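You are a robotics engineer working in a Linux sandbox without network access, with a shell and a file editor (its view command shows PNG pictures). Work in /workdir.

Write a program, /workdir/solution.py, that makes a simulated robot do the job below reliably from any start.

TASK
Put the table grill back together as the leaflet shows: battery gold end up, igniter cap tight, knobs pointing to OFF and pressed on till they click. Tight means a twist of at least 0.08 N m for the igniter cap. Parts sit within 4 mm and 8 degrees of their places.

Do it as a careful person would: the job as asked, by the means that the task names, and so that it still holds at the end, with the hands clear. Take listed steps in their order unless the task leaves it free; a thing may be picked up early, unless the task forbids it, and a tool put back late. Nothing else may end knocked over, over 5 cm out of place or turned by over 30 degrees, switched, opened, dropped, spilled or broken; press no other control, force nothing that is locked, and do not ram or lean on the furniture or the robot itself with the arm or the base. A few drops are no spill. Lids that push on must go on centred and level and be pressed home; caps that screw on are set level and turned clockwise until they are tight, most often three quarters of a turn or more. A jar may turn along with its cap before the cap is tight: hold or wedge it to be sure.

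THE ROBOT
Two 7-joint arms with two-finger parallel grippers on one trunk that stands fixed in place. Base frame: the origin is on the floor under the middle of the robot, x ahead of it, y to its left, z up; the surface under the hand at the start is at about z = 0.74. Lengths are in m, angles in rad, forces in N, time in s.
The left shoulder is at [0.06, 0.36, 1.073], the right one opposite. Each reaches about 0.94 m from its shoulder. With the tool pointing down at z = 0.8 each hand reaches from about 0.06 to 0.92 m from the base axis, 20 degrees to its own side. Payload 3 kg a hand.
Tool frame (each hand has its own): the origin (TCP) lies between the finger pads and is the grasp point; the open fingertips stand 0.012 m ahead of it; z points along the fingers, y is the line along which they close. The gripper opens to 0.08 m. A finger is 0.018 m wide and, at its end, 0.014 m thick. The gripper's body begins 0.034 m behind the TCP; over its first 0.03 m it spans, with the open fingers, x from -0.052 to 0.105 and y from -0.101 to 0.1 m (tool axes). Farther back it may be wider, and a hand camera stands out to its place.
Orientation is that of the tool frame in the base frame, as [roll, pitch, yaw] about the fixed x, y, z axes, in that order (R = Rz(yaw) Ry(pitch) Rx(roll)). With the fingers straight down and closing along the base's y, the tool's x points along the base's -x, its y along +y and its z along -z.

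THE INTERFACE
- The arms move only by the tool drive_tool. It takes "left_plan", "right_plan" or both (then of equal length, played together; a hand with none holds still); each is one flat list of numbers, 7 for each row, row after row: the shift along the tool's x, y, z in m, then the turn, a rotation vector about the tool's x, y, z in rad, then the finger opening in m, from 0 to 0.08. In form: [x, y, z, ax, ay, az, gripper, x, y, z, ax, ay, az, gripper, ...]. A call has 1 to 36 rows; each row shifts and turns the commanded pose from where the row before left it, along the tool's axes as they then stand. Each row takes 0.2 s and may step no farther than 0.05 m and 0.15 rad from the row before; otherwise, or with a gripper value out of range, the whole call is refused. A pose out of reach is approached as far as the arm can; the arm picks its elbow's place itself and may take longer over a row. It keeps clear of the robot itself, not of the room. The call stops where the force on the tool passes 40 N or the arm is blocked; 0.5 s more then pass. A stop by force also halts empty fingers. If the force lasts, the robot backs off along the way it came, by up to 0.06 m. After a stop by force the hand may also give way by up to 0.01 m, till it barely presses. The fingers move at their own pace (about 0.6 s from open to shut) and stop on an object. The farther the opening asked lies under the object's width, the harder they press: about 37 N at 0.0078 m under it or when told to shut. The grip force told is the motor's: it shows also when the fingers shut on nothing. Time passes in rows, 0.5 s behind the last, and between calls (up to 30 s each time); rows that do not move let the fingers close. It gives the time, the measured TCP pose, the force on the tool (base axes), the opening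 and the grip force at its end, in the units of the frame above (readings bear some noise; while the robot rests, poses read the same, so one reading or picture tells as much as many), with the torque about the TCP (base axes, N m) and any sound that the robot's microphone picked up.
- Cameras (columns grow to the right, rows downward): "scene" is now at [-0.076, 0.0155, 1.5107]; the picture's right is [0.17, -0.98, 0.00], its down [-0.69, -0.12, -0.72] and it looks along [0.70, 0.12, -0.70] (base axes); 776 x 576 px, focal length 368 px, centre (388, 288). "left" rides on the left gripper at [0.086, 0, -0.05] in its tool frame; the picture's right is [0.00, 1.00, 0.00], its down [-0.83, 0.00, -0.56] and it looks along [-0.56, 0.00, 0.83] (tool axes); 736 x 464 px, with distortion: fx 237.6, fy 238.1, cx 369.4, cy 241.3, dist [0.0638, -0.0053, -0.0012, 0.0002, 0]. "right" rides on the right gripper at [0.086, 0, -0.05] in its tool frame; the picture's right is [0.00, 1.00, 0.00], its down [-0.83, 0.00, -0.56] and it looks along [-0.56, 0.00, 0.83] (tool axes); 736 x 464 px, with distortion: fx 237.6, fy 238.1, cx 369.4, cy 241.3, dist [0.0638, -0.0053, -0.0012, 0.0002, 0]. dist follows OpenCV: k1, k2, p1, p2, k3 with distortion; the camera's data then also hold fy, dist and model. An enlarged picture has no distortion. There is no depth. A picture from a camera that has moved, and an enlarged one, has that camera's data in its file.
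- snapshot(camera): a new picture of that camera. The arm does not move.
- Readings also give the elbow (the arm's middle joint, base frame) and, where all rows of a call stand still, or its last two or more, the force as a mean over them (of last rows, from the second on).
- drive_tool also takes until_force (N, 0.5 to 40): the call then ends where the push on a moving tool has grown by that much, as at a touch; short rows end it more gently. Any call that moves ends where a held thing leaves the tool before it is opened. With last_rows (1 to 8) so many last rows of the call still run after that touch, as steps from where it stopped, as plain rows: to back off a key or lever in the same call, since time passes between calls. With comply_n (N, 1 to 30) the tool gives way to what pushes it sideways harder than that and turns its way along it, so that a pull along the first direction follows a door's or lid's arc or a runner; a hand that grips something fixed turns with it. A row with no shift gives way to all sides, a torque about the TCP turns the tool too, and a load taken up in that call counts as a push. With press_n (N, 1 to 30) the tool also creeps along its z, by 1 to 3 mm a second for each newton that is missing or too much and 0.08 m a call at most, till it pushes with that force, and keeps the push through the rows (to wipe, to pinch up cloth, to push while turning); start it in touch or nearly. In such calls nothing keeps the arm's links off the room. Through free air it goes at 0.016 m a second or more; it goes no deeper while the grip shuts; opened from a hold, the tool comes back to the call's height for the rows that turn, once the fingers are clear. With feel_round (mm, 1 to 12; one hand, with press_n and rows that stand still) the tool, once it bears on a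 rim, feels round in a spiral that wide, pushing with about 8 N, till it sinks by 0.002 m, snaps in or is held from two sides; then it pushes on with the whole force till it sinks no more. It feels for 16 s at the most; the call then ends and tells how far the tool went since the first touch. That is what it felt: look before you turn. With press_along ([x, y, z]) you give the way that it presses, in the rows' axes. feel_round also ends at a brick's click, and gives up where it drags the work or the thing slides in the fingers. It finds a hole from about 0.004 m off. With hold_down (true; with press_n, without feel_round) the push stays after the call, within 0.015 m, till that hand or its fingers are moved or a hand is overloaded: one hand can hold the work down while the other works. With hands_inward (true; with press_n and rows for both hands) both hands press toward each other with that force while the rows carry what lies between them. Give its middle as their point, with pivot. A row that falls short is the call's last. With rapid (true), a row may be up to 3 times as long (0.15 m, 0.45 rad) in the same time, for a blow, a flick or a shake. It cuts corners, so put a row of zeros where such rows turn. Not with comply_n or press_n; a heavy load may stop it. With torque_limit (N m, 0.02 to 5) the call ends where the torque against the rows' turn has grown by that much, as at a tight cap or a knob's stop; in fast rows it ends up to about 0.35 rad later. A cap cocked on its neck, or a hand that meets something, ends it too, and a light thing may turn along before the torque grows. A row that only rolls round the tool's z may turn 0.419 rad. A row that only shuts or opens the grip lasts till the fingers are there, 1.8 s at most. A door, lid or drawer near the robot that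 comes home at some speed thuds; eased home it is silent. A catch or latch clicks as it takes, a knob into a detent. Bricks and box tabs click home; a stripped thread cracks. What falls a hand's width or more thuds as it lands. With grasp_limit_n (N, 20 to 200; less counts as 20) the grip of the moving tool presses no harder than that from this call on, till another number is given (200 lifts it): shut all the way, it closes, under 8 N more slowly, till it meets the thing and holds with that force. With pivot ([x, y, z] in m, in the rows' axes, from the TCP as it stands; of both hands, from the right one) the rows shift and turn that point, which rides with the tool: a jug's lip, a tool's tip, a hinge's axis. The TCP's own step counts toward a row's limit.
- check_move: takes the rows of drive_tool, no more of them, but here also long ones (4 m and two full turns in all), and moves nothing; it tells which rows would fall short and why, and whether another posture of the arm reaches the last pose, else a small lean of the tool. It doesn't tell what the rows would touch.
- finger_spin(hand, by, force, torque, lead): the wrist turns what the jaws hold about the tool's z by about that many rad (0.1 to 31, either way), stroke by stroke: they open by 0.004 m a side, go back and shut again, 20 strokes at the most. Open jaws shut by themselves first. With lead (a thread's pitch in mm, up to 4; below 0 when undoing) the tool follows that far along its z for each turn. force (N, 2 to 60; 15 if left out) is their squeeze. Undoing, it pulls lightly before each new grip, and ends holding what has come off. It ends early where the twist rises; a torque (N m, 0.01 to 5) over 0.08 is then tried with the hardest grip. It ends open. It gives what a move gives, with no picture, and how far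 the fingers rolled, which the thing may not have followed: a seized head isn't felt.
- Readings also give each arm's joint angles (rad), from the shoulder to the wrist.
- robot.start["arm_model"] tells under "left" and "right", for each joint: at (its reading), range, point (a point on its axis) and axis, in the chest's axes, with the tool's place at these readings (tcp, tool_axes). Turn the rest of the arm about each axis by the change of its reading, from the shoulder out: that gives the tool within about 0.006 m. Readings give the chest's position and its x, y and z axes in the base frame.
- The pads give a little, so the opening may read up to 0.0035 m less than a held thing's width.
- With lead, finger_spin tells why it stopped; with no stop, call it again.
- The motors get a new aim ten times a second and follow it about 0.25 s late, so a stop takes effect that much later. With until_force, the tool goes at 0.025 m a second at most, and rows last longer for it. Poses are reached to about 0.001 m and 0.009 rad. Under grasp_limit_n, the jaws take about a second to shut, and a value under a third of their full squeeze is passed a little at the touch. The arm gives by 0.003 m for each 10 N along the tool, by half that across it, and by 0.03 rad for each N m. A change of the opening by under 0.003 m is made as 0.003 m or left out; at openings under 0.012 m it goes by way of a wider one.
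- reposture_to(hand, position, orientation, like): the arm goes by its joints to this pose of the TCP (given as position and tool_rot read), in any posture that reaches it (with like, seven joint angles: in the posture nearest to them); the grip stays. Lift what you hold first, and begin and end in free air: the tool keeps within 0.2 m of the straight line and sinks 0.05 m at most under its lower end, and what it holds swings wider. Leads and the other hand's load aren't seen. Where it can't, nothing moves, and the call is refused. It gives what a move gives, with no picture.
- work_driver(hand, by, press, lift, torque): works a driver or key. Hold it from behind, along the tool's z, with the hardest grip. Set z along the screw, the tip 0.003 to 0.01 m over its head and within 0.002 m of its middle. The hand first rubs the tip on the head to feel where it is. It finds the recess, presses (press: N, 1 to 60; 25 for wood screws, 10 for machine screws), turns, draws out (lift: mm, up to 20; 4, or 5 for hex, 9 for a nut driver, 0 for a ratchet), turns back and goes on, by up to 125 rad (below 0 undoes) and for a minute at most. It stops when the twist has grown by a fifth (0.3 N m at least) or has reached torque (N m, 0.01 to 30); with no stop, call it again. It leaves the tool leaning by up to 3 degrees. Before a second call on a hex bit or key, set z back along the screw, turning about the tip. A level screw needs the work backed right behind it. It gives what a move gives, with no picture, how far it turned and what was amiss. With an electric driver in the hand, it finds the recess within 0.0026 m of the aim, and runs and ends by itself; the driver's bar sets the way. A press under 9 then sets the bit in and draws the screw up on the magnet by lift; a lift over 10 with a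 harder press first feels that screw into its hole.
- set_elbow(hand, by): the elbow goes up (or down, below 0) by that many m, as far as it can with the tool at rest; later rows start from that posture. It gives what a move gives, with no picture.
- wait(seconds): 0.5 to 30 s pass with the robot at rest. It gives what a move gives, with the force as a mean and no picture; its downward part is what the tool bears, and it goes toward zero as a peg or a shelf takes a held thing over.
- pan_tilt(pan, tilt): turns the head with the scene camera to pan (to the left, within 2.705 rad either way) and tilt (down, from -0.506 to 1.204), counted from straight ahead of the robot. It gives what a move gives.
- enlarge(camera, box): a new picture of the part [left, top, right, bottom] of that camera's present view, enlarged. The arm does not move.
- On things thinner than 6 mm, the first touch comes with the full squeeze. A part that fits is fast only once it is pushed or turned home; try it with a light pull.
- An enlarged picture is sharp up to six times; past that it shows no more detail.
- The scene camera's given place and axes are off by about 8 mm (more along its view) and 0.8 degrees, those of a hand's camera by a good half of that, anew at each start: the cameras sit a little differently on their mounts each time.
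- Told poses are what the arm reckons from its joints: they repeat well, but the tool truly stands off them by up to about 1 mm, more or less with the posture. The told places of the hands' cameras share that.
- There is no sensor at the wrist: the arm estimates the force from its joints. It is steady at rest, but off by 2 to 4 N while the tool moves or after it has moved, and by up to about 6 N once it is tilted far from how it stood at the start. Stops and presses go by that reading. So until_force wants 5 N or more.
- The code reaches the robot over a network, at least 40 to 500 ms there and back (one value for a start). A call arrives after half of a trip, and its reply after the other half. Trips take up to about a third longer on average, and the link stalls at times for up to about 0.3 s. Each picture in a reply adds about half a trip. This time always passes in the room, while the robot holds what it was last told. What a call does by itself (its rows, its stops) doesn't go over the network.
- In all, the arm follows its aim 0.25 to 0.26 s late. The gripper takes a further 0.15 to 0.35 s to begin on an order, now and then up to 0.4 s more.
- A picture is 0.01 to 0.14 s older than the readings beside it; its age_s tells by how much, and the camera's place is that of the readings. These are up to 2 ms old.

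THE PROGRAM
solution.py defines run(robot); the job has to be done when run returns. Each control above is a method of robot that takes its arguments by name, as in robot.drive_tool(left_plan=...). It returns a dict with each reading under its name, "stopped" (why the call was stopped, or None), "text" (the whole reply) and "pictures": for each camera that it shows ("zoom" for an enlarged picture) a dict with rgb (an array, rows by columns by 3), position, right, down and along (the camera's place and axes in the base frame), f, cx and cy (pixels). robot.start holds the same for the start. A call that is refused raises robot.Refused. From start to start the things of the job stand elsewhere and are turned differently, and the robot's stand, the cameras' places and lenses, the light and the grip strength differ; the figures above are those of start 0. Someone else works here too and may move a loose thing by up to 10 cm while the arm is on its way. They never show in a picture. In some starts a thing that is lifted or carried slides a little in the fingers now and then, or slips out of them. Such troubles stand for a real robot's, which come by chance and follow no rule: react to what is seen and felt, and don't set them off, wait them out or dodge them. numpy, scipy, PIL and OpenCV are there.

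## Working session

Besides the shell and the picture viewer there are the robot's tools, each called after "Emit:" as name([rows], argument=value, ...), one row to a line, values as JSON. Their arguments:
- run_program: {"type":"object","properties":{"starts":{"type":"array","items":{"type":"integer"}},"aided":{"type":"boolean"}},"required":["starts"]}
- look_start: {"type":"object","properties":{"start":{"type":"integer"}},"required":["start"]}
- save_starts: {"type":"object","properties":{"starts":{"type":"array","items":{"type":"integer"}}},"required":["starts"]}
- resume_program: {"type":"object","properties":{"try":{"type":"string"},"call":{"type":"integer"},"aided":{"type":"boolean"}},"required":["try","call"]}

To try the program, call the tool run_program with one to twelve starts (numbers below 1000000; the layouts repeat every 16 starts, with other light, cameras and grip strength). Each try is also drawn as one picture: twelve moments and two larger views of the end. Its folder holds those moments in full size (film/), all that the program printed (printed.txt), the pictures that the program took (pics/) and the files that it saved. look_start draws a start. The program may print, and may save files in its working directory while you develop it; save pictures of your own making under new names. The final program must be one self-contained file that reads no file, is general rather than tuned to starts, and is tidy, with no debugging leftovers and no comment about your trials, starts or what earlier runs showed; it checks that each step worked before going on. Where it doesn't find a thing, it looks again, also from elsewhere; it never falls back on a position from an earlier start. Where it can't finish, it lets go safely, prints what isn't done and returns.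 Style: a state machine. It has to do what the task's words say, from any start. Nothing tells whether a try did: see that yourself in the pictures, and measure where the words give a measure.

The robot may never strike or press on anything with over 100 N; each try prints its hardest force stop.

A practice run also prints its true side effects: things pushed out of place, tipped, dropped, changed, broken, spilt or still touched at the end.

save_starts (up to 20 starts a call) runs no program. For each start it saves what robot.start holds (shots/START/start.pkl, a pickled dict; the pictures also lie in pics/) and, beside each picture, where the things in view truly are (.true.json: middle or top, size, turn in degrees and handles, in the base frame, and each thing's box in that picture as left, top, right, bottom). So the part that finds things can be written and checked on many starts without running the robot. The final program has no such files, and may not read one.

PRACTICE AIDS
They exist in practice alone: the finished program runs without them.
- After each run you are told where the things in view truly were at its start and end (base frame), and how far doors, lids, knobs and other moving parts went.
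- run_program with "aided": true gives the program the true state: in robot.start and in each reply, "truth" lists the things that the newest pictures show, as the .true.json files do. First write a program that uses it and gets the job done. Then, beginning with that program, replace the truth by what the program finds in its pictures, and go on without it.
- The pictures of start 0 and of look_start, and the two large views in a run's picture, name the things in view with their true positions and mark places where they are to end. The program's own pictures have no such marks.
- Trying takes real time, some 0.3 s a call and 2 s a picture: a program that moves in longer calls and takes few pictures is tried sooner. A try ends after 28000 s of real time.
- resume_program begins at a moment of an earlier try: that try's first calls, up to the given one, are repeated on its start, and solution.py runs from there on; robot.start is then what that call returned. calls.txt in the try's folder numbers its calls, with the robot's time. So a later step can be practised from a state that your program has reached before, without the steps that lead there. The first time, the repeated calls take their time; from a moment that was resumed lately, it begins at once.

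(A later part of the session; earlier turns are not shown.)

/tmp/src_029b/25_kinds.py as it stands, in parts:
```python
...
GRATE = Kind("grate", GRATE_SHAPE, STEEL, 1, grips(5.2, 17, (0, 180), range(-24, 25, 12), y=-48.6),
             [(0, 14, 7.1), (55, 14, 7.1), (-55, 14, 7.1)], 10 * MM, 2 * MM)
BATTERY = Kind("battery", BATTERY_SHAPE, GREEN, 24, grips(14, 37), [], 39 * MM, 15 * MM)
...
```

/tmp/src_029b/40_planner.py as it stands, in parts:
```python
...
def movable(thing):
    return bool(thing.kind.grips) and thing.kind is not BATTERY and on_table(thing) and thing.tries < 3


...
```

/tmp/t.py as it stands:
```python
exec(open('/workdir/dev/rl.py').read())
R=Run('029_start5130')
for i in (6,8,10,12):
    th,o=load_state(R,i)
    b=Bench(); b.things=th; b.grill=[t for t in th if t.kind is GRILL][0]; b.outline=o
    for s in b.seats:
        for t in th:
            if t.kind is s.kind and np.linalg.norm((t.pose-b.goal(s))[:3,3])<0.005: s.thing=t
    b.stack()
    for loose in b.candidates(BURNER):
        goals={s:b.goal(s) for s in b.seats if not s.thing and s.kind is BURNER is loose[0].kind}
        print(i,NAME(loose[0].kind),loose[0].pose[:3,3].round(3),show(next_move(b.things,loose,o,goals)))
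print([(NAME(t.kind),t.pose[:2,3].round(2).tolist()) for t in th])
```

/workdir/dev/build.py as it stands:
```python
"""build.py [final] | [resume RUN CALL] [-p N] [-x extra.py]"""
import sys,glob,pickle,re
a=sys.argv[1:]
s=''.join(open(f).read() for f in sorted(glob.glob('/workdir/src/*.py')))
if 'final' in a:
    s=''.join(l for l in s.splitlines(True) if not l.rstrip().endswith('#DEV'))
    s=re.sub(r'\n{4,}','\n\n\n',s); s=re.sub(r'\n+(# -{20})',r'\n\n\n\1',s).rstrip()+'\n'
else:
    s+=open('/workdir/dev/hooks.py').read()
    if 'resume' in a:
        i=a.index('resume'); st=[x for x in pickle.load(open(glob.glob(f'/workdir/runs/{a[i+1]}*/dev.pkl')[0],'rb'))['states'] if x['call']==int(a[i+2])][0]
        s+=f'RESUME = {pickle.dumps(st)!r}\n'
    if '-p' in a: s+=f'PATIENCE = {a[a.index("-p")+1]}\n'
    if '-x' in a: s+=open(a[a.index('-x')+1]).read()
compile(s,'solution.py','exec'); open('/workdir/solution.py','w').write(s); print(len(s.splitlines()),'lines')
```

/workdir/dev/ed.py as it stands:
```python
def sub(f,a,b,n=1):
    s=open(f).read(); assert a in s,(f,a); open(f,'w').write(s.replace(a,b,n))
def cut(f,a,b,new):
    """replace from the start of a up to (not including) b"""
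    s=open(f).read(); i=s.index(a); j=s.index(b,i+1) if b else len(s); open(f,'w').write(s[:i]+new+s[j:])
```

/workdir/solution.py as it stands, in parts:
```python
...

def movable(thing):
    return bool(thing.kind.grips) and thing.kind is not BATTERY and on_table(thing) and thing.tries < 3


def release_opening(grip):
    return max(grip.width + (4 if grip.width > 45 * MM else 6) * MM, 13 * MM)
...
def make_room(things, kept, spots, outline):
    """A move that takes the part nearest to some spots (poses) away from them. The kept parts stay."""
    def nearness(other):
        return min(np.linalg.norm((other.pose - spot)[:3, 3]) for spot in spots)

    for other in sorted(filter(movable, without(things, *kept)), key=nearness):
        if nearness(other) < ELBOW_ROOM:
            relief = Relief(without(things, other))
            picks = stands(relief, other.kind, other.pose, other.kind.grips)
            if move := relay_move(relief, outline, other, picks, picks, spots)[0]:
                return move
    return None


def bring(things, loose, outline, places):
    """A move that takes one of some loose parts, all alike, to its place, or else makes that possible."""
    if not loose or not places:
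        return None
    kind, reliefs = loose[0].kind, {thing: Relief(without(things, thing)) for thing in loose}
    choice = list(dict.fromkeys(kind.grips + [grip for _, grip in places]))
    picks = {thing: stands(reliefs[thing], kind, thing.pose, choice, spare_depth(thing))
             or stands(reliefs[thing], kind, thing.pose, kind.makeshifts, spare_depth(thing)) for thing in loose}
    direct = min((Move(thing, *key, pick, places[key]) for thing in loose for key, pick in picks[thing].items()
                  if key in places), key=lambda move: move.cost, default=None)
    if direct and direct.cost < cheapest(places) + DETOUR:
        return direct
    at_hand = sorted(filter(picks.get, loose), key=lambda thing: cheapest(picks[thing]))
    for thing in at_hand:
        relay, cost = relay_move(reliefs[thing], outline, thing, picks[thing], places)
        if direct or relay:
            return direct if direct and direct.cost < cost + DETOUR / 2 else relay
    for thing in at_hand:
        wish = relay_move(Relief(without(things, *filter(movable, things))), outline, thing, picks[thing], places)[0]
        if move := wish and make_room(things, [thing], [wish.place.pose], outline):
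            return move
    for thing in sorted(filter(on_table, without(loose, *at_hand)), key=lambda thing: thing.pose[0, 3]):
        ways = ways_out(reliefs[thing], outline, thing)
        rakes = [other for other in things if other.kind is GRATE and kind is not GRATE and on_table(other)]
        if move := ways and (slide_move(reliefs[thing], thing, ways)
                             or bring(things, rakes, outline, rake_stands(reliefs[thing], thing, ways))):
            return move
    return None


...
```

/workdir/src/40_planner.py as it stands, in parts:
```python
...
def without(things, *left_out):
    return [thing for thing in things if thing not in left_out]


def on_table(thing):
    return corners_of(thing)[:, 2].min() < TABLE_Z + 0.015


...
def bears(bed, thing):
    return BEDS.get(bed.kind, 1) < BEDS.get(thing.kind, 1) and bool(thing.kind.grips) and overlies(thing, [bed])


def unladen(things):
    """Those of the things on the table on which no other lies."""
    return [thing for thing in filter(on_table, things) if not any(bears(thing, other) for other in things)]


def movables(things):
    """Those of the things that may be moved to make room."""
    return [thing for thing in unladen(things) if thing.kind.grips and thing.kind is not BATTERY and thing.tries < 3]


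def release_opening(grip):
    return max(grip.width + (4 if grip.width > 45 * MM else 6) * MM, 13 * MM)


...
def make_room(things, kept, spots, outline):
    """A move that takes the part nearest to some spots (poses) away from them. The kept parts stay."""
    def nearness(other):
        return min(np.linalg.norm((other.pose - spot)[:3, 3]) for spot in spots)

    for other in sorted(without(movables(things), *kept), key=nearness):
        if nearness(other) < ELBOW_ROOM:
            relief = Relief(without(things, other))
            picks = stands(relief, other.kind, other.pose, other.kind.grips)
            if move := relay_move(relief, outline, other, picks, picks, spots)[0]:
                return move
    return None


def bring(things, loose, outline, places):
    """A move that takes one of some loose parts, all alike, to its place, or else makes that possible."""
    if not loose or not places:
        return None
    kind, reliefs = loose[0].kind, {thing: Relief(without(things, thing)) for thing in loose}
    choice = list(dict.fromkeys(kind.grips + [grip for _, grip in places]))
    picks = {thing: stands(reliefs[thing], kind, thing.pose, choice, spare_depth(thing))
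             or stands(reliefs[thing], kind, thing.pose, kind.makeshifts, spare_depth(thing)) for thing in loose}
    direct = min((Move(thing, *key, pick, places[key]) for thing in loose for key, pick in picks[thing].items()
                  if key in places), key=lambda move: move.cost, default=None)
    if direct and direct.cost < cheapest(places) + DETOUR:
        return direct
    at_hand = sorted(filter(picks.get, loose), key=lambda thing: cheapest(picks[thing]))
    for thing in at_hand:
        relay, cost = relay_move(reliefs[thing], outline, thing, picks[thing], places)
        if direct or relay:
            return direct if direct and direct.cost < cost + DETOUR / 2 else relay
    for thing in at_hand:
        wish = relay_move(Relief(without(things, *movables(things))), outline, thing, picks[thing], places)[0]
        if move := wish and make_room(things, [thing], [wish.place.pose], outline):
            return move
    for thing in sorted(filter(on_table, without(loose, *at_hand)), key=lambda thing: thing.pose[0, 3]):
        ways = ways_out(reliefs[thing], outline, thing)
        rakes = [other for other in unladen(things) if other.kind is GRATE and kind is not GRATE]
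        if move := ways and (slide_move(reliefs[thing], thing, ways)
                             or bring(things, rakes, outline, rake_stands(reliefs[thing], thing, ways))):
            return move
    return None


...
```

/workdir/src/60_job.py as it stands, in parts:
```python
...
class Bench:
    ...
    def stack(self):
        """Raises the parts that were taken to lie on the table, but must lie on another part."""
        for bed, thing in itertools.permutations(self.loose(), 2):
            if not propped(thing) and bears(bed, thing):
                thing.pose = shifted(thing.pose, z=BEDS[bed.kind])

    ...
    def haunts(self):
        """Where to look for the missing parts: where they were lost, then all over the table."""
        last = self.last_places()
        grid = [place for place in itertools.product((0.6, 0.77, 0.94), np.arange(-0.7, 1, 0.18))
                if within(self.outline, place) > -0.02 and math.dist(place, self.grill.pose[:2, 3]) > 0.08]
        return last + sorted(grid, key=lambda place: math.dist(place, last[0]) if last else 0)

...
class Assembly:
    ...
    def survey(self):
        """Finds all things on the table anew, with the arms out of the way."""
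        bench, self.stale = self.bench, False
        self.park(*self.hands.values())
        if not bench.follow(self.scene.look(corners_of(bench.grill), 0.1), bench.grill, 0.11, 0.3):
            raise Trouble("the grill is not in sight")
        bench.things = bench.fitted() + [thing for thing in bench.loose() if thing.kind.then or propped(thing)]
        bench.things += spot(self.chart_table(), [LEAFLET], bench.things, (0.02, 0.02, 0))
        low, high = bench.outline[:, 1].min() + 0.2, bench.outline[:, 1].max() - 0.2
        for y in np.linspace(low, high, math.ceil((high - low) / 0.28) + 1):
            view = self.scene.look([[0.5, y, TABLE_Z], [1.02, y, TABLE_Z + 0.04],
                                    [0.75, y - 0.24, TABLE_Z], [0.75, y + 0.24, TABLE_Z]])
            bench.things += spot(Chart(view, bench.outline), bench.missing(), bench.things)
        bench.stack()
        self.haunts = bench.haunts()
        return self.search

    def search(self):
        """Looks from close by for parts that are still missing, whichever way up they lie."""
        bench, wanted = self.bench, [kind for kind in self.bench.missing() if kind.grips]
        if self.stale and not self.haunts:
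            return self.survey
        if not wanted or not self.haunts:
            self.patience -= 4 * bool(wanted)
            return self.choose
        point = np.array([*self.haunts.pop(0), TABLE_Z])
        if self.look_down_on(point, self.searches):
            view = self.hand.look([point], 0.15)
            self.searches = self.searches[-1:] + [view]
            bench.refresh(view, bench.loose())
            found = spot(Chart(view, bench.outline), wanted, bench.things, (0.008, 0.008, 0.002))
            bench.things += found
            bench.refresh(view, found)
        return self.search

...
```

```bash
cd /workdir && cat > /tmp/e.py <<'E'
exec(open('/workdir/dev/ed.py').read())
P='/workdir/src/40_planner.py'; J='/workdir/src/60_job.py'; F='/workdir/src/35_finder.py'
cut(P,'def unladen(things):','def release_opening','''def movable(thing):
    return bool(thing.kind.grips) and thing.kind is not BATTERY and on_table(thing) and thing.tries < 3


''')
sub(P,'sorted(without(movables(things), *kept), key=nearness)','sorted(filter(movable, without(things, *kept)), key=nearness)')
sub(P,'*movables(things)','*filter(movable, things)')
sub(P,'[other for other in unladen(things) if other.kind is GRATE and kind is not GRATE]','''[other for other in things if other.kind is GRATE and kind is not GRATE and on_table(other)
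                 and not any(bears(other, load) for load in things)]''')
sub(J,'''        bench.stack()
        self.haunts = bench.haunts()
''','''        self.haunts = bench.haunts()
''')
sub(J,'''            self.patience -= 4 * bool(wanted)
''','''            self.patience -= 4 * bool(wanted)
            bench.stack()
''')
E
python3 /tmp/e.py; python3 /tmp/t.py | head -4; cat src/10_geometry.py src/30_vision.py
```

```text
6 burner -y [0.663 0.399 0.744] grate l h-0 l5 x-12 o13 c0.5 (0.617,0.339 h7 c2.5)->(0.536,0.576 h-15 c0.0) RELAY
8 burner [0.605 0.619 0.747] burner l h-0 l-0 x-14 o30 c0.1 (0.592,0.625 h-29 c0.1)->(0.762,0.247 h1 c1.0) SEAT
10 burner [0.619 0.388 0.747] burner l h-0 l-0 x-28 o30 c0.3 (0.591,0.393 h-13 c0.1)->(0.748,0.246 h1 c1.0) SEAT
12 burner [0.588 0.618 0.747] burner l h-0 l-0 x-14 o30 c0.1 (0.575,0.624 h-30 c0.1)->(0.762,0.247 h1 c1.0) SEAT
"""Puts a table grill back together, in the order of its leaflet.

The grill and its parts are modelled as sets of convex solids. They are spotted by colour in the scene camera's
pictures and placed exactly by fitting their edges in the hand cameras' pictures. A planner chooses a hand and a grip
that have reach and room at both ends of a move; where there are none, it first shifts, slides or rights the part.
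Assembly, at the end of this file, is the state machine that does the job and checks each step.
"""
import functools
import itertools
import math
import time
from dataclasses import dataclass, field, replace

import cv2
import numpy as np
from scipy import ndimage
from scipy.optimize import least_squares
from scipy.spatial.transform import Rotation

MM = 0.001
DEG = math.pi / 180
TABLE_Z = 0.74
TABLE, STEEL, BEIGE, BLUE, BLACK, GOLD, RED, GREEN, WOOD = range(9)


# ---------------------------------------------------------------- frames

def frame(place=(0, 0, 0), yaw=0.0, pitch=0.0, roll=0.0):
    """A 4 x 4 pose."""
    pose = np.eye(4)
    pose[:3, :3] = Rotation.from_euler("xyz", [roll, pitch, yaw]).as_matrix()
    pose[:3, 3] = place
    return pose


def nudge(twist):
    """The pose of a shift (three numbers) and a rotation vector (three more)."""
    pose = np.eye(4)
    pose[:3, :3] = Rotation.from_rotvec(twist[3:]).as_matrix()
    pose[:3, 3] = twist[:3]
    return pose


def twist_of(pose):
    return np.r_[pose[:3, 3], Rotation.from_matrix(pose[:3, :3]).as_rotvec()]


def inv(pose):
    return np.linalg.inv(pose)


def apply(pose, points):
    return np.asarray(points) @ pose[:3, :3].T + pose[:3, 3]


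def shifted(pose, x=0.0, y=0.0, z=0.0):
    """The pose moved along the axes of the frame that it is given in."""
    moved = pose.copy()
    moved[:3, 3] += (x, y, z)
    return moved


def yaw_of(pose):
    return math.atan2(pose[1, 0], pose[0, 0])


def tilt_of(pose):
    return math.acos(np.clip(pose[2, 2], -1, 1))


def wrap(angle):
    return (angle + math.pi) % (2 * math.pi) - math.pi


def unit(vectors):
    return vectors / (np.linalg.norm(vectors, axis=-1, keepdims=True) + 1e-12)


def apart(a, b):
    """Distance and angle between two poses."""
    twist = twist_of(inv(a) @ b)
    return np.linalg.norm(twist[:3]), np.linalg.norm(twist[3:])


# ---------------------------------------------------------------- shapes (written in mm)

class Solid:
    """A convex body through a stack of outlines with equally many corners.

    traced says which edges pictures are matched with ("all", "top", "outline" or "none"), weight how much they count.
    """

    def __init__(self, rings, colour=STEEL, traced="all", weight=1.0):
        rings = np.array(rings, float) * MM
        self.colour, self.traced, self.weight, (self.levels, self.count) = colour, traced, weight, rings.shape[:2]
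        self.corners = rings.reshape(-1, 3)
        self.middle = self.corners.mean(0)
        self.radius = np.linalg.norm(self.corners - self.middle, axis=1).max()
        low, high = rings[:-1], rings[1:]
        sides = np.cross(np.roll(low, -1, 1) - high, np.roll(high, -1, 1) - low).reshape(-1, 3)
        ends = [np.cross(ring, np.roll(ring, -1, 0)).sum(0) for ring in rings[[0, -1]]]
        normals, anchors = unit(np.vstack([sides, ends])), np.vstack([*low, rings[0, 0], rings[-1, 0]])
        self.normals = normals * np.sign(((anchors - self.middle) * normals).sum(1))[:, None]
        self.offsets = (self.normals * anchors).sum(1)

    def edges(self):
        """Each traced edge as its two corners and its two faces."""
        n, top = self.count, self.levels - 1
        levels = {"none": [], "top": [top]}.get(self.traced, range(self.levels))
        for level, i in itertools.product(levels, range(n)):
            here = level * n + i
            yield here, level * n + (i + 1) % n, here - n if level else -2, here if level < top else -1
            if level < top:
                yield here, here + n, here, level * n + (i - 1) % n

    def surface(self, spacing):
        """Points all over the body, and the normals there."""
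        rings, n = self.corners.reshape(self.levels, self.count, 3), self.count
        patches = [(rings[level, [i, (i + 1) % n]], rings[level + 1, [i, (i + 1) % n]], level * n + i)
                   for level in range(self.levels - 1) for i in range(n)]
        patches += [(rings[level, [i, i + 1]], rings[level, [n - 1 - i, n - 2 - i]], face)
                    for level, face in ((0, -2), (-1, -1)) for i in range((n - 1) // 2)]
        points, normals = [], []
        for near, far, face in patches:
            rails = np.linspace(near, far, 1 + math.ceil(np.linalg.norm(far - near, axis=1).max() / spacing))
            width = np.linalg.norm(rails[:, 1] - rails[:, 0], axis=1).max()
            points.append(np.linspace(rails[:, 0], rails[:, 1], 1 + math.ceil(width / spacing)).reshape(-1, 3))
            normals.append(np.tile(self.normals[face], (len(points[-1]), 1)))
        points, normals = np.vstack(points), np.vstack(normals)
        kept = np.unique(np.rint(np.c_[points / (0.6 * spacing), normals]), axis=0, return_index=True)[1]
        return points[kept], normals[kept]

    def contains(self, points):
        return (points @ self.normals.T < self.offsets).all(1)

    def hides(self, points, eye):
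        """Which of the points lie behind this body, seen from the eye."""
        rays, hidden = eye - points, np.zeros(len(points), bool)
        near = np.linalg.norm(np.cross(unit(rays), self.middle - points), axis=1) < self.radius
        rate = rays[near] @ self.normals.T + 1e-15
        cross = (self.offsets - 0.08 * MM - points[near] @ self.normals.T) / rate
        enter = np.where(rate < 0, cross, 0).max(1, initial=0)
        hidden[near] = enter < np.where(rate > 0, cross, 1).min(1, initial=1)
        return hidden


def oblong(length, width, z, x=0.0, y=0.0, corner=0.0):
    """A level outline, with round corners if a radius is given."""
    points = []
    for quarter, (sx, sy) in enumerate([(1, 1), (-1, 1), (-1, -1), (1, -1)]):
        for angle in np.linspace(quarter, quarter + 1, 6 if corner else 1) * math.pi / 2:
            points.append([x + sx * (length / 2 - corner) + corner * math.cos(angle),
                           y + sy * (width / 2 - corner) + corner * math.sin(angle), z])
    return np.array(points)


def circle(radius, z, x=0.0, y=0.0, count=32):
    angles = np.arange(count) * 2 * math.pi / count
    return np.c_[x + radius * np.cos(angles), y + radius * np.sin(angles), np.full(count, z)]


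def box(x0, x1, y0, y1, z0, z1, colour=STEEL, traced="all"):
    return Solid([oblong(abs(x1 - x0), abs(y1 - y0), z, (x0 + x1) / 2, (y0 + y1) / 2) for z in (z0, z1)],
                 colour, traced)


def post(profile, colour=STEEL, traced="all", x=0.0, y=0.0, count=32):
    """An upright round body from pairs of radius and height."""
    return Solid([circle(radius, z, x, y, count) for radius, z in profile], colour, traced)


def rod(profile, y, z, count, weight):
    """A round body along x from pairs of radius and x."""
    return Solid([circle(radius, x, y, z, count)[:, [2, 0, 1]] for radius, x in profile], STEEL, "outline", weight)


class Shape:
    """A thing made of solids, with sample points along its edges."""

    def __init__(self, solids, spacing=1.5):
        self.solids, self.spacing = solids, spacing
        self.corners = np.vstack([solid.corners for solid in solids])
        rows, first = [], 0
        for number, solid in enumerate(solids):
            for a, b, face, other in solid.edges():
                n, m = solid.normals[face], solid.normals[other]
                sharp = n @ m < 0.9 and solid.traced != "outline"
                count = max(1, round(np.linalg.norm(solid.corners[a] - solid.corners[b]) / MM / spacing * solid.weight))
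                rows += [[first + a, first + b, (k + 0.5) / count, sharp, number, *n, *m] for k in range(count)]
            first += len(solid.corners)
        self.rows = np.array(rows).reshape(-1, 11)
        points, n, m = self.samples()[0], self.rows[:, 5:8], self.rows[:, 8:]
        free = np.ones(len(points), bool)
        for number, solid in enumerate(solids):
            for side in (n + m, n - m, m - n):
                free &= ~solid.contains(points + 0.15 * MM * unit(side)) | (self.rows[:, 4] == number)
        self.rows = self.rows[free]
        self.points, self.along = self.samples()
        self.low, self.high = self.corners.min(0), self.corners.max(0)
        self.middle = (self.low + self.high) / 2

    def moved(self, pose):
        return Shape([Solid(apply(pose, solid.corners).reshape(solid.levels, -1, 3) / MM,
                            solid.colour, solid.traced, solid.weight) for solid in self.solids], self.spacing)

    def samples(self):
        a, b = (self.corners[self.rows[:, k].astype(int)] for k in (0, 1))
        return a + (b - a) * self.rows[:, 2:3], unit(b - a)

    @functools.cache
    def surface(self, spacing):
        """Points all over the thing, with their normals and colours."""
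        parts = [solid.surface(spacing) for solid in self.solids]
        colours = [np.full(len(points), solid.colour) for solid, (points, _) in zip(self.solids, parts)]
        return *map(np.vstack, zip(*parts)), np.concatenate(colours)

    def hides(self, points, eye):
        hidden = np.zeros(len(points), bool)
        for solid in self.solids:
            hidden[~hidden] = solid.hides(points[~hidden], eye)
        return hidden

    def seen_from(self, eye):
        """The numbers of the samples that show as edges from there."""
        rays = unit(eye - self.points)
        a, b = (rays * self.rows[:, 5:8]).sum(1), (rays * self.rows[:, 8:]).sum(1)
        shown = (a * b < 0) | ((self.rows[:, 3] > 0) & (np.minimum(a, b) > 0.12))
        index = np.flatnonzero(shown & (np.abs((rays * self.along).sum(1)) < 0.96))
        return index[~self.hides(self.points[index], eye)]


# ---------------------------------------------------------------- pictures

GLARE = 238  # brighter pixels have lost their colour and their detail


class View:
    """An enlarged picture (they have no distortion), the pose of its camera, and the hand that blocks part of it."""

    def __init__(self, picture, mount=np.eye(4)):
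        self.rgb, self.hand, self.blockers = np.asarray(picture["rgb"]), None, []
        self.f, self.centre = picture["f"], np.array([picture["cx"], picture["cy"]]) - 0.5
        self.size = np.array(self.rgb.shape[1::-1])
        self.told = camera_pose(picture)
        self.pose = self.told @ mount
        self.tone = cv2.GaussianBlur(np.log(self.rgb.astype(np.float32) + 25), (0, 0), 1.0)

    def edge_gaps(self):
        """For each of eight directions, how far each pixel lies from an edge that faces that way."""
        dx, dy = (cv2.Sobel(self.tone, cv2.CV_32F, *order, scale=500) for order in ((1, 0), (0, 1)))
        strongest = (dx ** 2 + dy ** 2).argmax(2)[..., None]
        dx, dy = (np.take_along_axis(slope, strongest, 2)[..., 0] for slope in (dx, dy))
        edges = cv2.Canny(dx.astype(np.int16), dy.astype(np.int16), 50, 90, L2gradient=True) > 0
        sector = np.arctan2(dy, dx) * 8 / math.pi
        return np.array([cv2.distanceTransform(np.uint8(~edges | (np.abs((sector - k + 4) % 8 - 4) > 1.1)),
                                               cv2.DIST_L2, 3) for k in range(8)])

    def project(self, points):
        local = apply(inv(self.pose), points)
        return self.centre + self.f * local[..., :2] / np.maximum(local[..., 2:], 1e-3)

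    def inside(self, pixels, border=0):
        return ((pixels > border) & (pixels < self.size - 1 - border)).all(-1)

    def shows(self, points, blockers):
        """Which of the points are in the picture, and not behind the hand or other bodies."""
        shown = self.inside(self.project(points), 4)
        for shape, pose in [*blockers, *self.blockers]:
            shown[shown] = ~shape.hides(apply(inv(pose), points[shown]), apply(inv(pose), self.pose[:3, 3]))
        return shown

    def ground(self, pixels, z):
        """Where the rays through these pixels meet the height z."""
        pixels = np.atleast_2d(pixels)
        rays = np.c_[(pixels - self.centre) / self.f, np.ones(len(pixels))] @ self.pose[:3, :3].T
        return self.pose[:3, 3] + rays * ((z - self.pose[2, 3]) / np.minimum(rays[:, 2:], -1e-3))

    def scale(self, points):
        """Pixels per metre at a point, or at each of several."""
        return self.f / np.maximum(apply(inv(self.pose), points)[..., 2], 0.02)


def camera_pose(picture):
    pose = np.eye(4)
    pose[:3, :3] = Rotation.from_matrix(np.array([picture[k] for k in ("right", "down", "along")]).T).as_matrix()
    pose[:3, 3] = picture["position"]
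    return pose


class Trace:
    """The visible edge samples of a shape in a view, to be matched with the picture's edges."""

    def __init__(self, view, shape, pose, blockers=(), most=900):
        self.view, index = view, shape.seen_from(apply(inv(pose), view.pose[:3, 3]))
        index = index[view.shows(apply(pose, shape.points[index]), blockers)]
        self.index = index[np.linspace(0, len(index) - 1, min(most, len(index))).astype(int)]
        self.points, self.along = shape.points[self.index], shape.along[self.index]
        self.scale = view.scale(apply(pose, self.points))

    def scan(self, pose, reach):
        """Contrast peaks across each edge, up to reach pixels to both sides."""
        self.pixels = self.view.project(apply(pose, self.points))
        tangent = unit(self.view.project(apply(pose, self.points + MM * self.along)) - self.pixels)
        self.normal = tangent[:, ::-1] * [1, -1]
        steps, profile = np.arange(-math.ceil(reach) - 2, math.ceil(reach) + 3), 0
        for slide in (-3, -1, 1, 3):
            spots = (self.pixels + slide * tangent)[:, None] + steps[:, None] * self.normal[:, None]
            profile = profile + cv2.remap(self.view.tone, spots.astype(np.float32), None, cv2.INTER_LINEAR,
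                                          borderMode=cv2.BORDER_REPLICATE) / 4
        self.glare = profile[..., 1].min(1) > math.log(GLARE + 25)
        slope = np.linalg.norm(np.gradient(profile, axis=1), axis=2)
        before, after = np.roll(slope, 1, 1), np.roll(slope, -1, 1)
        peak = (slope > before) & (slope >= after)
        peak[:, [0, -1]] = False
        self.fine = steps + np.where(peak, 0.5 * (after - before) / (2 * slope - before - after + 1e-9), 0)
        self.peaks = np.where(peak, slope ** 2 / (slope ** 2 + 0.035 ** 2), 0)

    def match(self, pose, reach):
        """Ties each sample to the likeliest edge of the picture within reach (m)."""
        reach = np.maximum(reach * self.scale, 2.0)[:, None]
        self.scan(pose, reach.max())
        best = (self.peaks * np.exp(-2 * (self.fine / reach) ** 2)).argmax(1)
        rows = np.arange(len(best))
        self.weight = self.peaks[rows, best]
        self.found = self.pixels + self.fine[rows, best][:, None] * self.normal

    def misses(self, pose):
        """How far (m) each sample lies from the edge that it is tied to."""
        return ((self.view.project(apply(pose, self.points)) - self.found) * self.normal).sum(1) / self.scale

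    def hits(self, pose):
        """Which of the samples lie on a clear edge. Those in glare count half."""
        limit = np.maximum(0.4 * MM, 1.2 / self.scale)
        self.match(pose, 2 * limit)
        return np.maximum((np.abs(self.misses(pose)) < limit) & (self.weight > 0.2), self.glare / 2)

    def linearise(self, pose, nudged, size):
        """Notes how the samples move toward each of some poses, a small share (size) of the way out."""
        self.scan(pose, 0)
        self.rates = np.array([self.view.project(apply(other, self.points)) - self.pixels for other in nudged]) / size
        return (self.rates * self.normal).sum(2)

    def scores(self, grid, blur):
        """How near to edges the samples lie, for each mix (a row of the grid) of those moves."""
        sector = np.rint(np.arctan2(*self.normal.T[::-1]) * 8 / math.pi).astype(int) % 8
        u, v = (np.clip(self.pixels[:, k] + grid @ self.rates[..., k] + 0.5, 0, self.view.size[k] - 1).astype(int)
                for k in (0, 1))
        return np.exp(-0.5 * (self.view.edge_gaps[sector, v, u] / blur) ** 2).sum(1)


def traces_of(views, shape, pose, blockers, most):
    traces = [Trace(view, shape, pose, blockers, most // len(views)) for view in views]
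    return [trace for trace in traces if len(trace.index) >= 25]


def search(traces, pose, pivot, spans):
    """The best pose within some shifts and turns (spans, along the axes of the pivot frame), coarse to fine."""
    def moved(twist):
        return pivot @ nudge(twist) @ inv(pivot) @ pose

    axes = np.diag(spans)[spans > 0]
    across = np.hstack([trace.linearise(pose, [moved(1e-3 * axis) for axis in axes], 1e-3) for trace in traces])
    sweeps = np.sqrt(np.mean(across ** 2, axis=1)) + 1e-6
    step = finest = max(0.3 * MM * max(trace.scale.mean() for trace in traces), 0.8)
    while np.prod(2 * np.ceil(sweeps / step) + 1) > 16000:
        step *= 1.15
    counts = np.ceil(sweeps / step).astype(int)
    grid, cell = np.array(list(itertools.product(*[np.linspace(-1, 1, 2 * n + 1) for n in counts]))), 1 / counts
    while True:
        scores = sum(trace.scores(grid, 0.6 * (step + finest)) for trace in traces) / across.shape[1]
        grid = grid[np.argsort(0.01 * (grid ** 2).sum(1) - scores)[:40]]
        if step <= finest:
            return moved(grid[0] @ axes)
        step, cell = step / 2, cell / 2
        around = np.array(list(itertools.product((-1, 0, 1), repeat=len(axes)))) * cell
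        grid = np.unique((grid[:, None] + around).reshape(-1, len(axes)).round(6), axis=0)


def settle(views, shape, pose, guess, play, blockers, pivot):
    """Draws a pose onto the nearest edges, held to the guess by springs as soft as the play."""
    def moved(values):
        return pivot @ nudge(values @ np.diag(play)[play > 0]) @ inv(pivot) @ guess

    def misses(pose):
        return np.concatenate([trace.misses(pose) for trace in traces])

    values = twist_of(inv(pivot) @ pose @ inv(guess) @ pivot)[play > 0] / play[play > 0]
    traces, springs = traces_of(views, shape, pose, blockers, 900), np.eye(len(values))
    if not traces:
        return pose, 0.0
    for reach in (1.4 * MM, 0.9 * MM, 0.6 * MM):
        for trace in traces:
            trace.match(pose, reach)
        weight, scale = np.hstack([(trace.weight, trace.scale) for trace in traces])
        blur = np.maximum(reach / 4, 0.6 / scale)
        for _ in range(4):
            now = misses(pose)
            rates = np.array([misses(moved(values + 0.01 * axis)) - now for axis in springs]) / 0.01
            pulls = rates * weight / (1 + (now / blur) ** 2) / (4 * blur) ** 2
            values = values - np.linalg.solve(pulls @ rates.T + springs, pulls @ now + values)
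            pose = moved(values)
    return pose, float(np.concatenate([trace.hits(pose) for trace in traces]).mean())


def likeliest(fits):
    """Of fits in the order of how likely they were beforehand, a later one wins only if it is clearly better."""
    return functools.reduce(lambda best, other: other if other[1] > best[1] + 0.05 else best, fits)


def fit(views, shape, guess, spans, slack=np.zeros(6), blockers=(), pivot=None):
    """Fits a shape to some pictures. Returns the pose and the share of its edges that were found.

    spans are the shifts and turns that are searched; slack is the play left in the other directions.
    """
    spans, pose = np.array(spans, float), guess
    pivot = frame(apply(guess, shape.middle)) if pivot is None else pivot
    for part in (1, 0.2) if spans[3:].max() > 0.1 else (1,):
        traces = traces_of(views, shape, pose, blockers, 300)
        if not traces:
            return guess, 0.0
        pose = search(traces, pose, pose @ inv(guess) @ pivot, part * spans)
    play = np.maximum(spans, slack)
    return likeliest([settle(views, shape, guess, guess, np.minimum(play, [MM] * 3 + [0.02] * 3), blockers, pivot),
                      settle(views, shape, pose, guess, play, blockers, pivot)])


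def hole_vote(view, kind, pose, blockers):
    """Outlines hardly tell which way up a part lies. From -1 to 1: does a close view show holes where they belong?"""
    holes = np.array({BURNER: BURNER_HOLES, BRIQUETTE: BRIQUETTE_HOLES}.get(kind.part, [])).reshape(-1, 6)
    pose = pose @ kind.rest
    points, normals = apply(pose, holes[:, :3] * MM), holes[:, 3:] @ pose[:3, :3].T
    points = points[((unit(view.pose[:3, 3] - points) * normals).sum(1) > 0.4) & view.shows(points, blockers)]
    if not len(points) or not view.hand:
        return 0.0
    spots = points[:, None] + np.array([-3.2, 3.2, -1, 0, 1])[:, None] * MM * pose[:3, 0]
    tones = cv2.remap(view.tone[..., 1], np.float32(view.project(spots)), None, cv2.INTER_LINEAR)
    return np.sign(tones[:, :2].min(1) - tones[:, 2:].min(1) - 0.05).sum() / (len(points) + len(holes) / 4)
```

```bash
cd /workdir && python3 dev/build.py final && awk 'length>120{print FILENAME": "FNR}' solution.py; python3 -m pyflakes solution.py 2>&1 | head; python3 - <<'E'
import ast,re,collections
s=open('/workdir/solution.py').read(); t=ast.parse(s)
words=collections.Counter(re.findall(r'\w+',s))
names=set()
for n in ast.walk(t):
    if isinstance(n,(ast.FunctionDef,ast.ClassDef)): names.add(n.name)
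    elif isinstance(n,ast.Name) and isinstance(n.ctx,ast.Store): names.add(n.id)
    elif isinstance(n,ast.Attribute) and isinstance(n.ctx,ast.Store): names.add(n.attr)
    elif isinstance(n,ast.arg): names.add(n.arg)
print('once:',[n for n in names if words[n]<2])
# unused locals / args
for f in ast.walk(t):
    if isinstance(f,ast.FunctionDef):
        st={n.id for n in ast.walk(f) if isinstance(n,ast.Name) and isinstance(n.ctx,ast.Store)}|{a.arg for a in f.args.args}
        ld={n.id for n in ast.walk(f) if isinstance(n,ast.Name) and isinstance(n.ctx,ast.Load)}
        if st-ld-{'_','self'}: print(f.name,st-ld-{'_','self'})
import builtins
g={}; exec(s,g)
for f in ast.walk(t):
    if isinstance(f,ast.Name) and isinstance(f.ctx,ast.Load) and f.id not in names and f.id not in g and not hasattr(builtins,f.id): print('undefined',f.id)
E
grep -n "LOG\|DEV\|NAME" solution.py
```

```text
2100 lines
python3.13: No module named pyflakes
once: []
undefined refusal
undefined trouble
```

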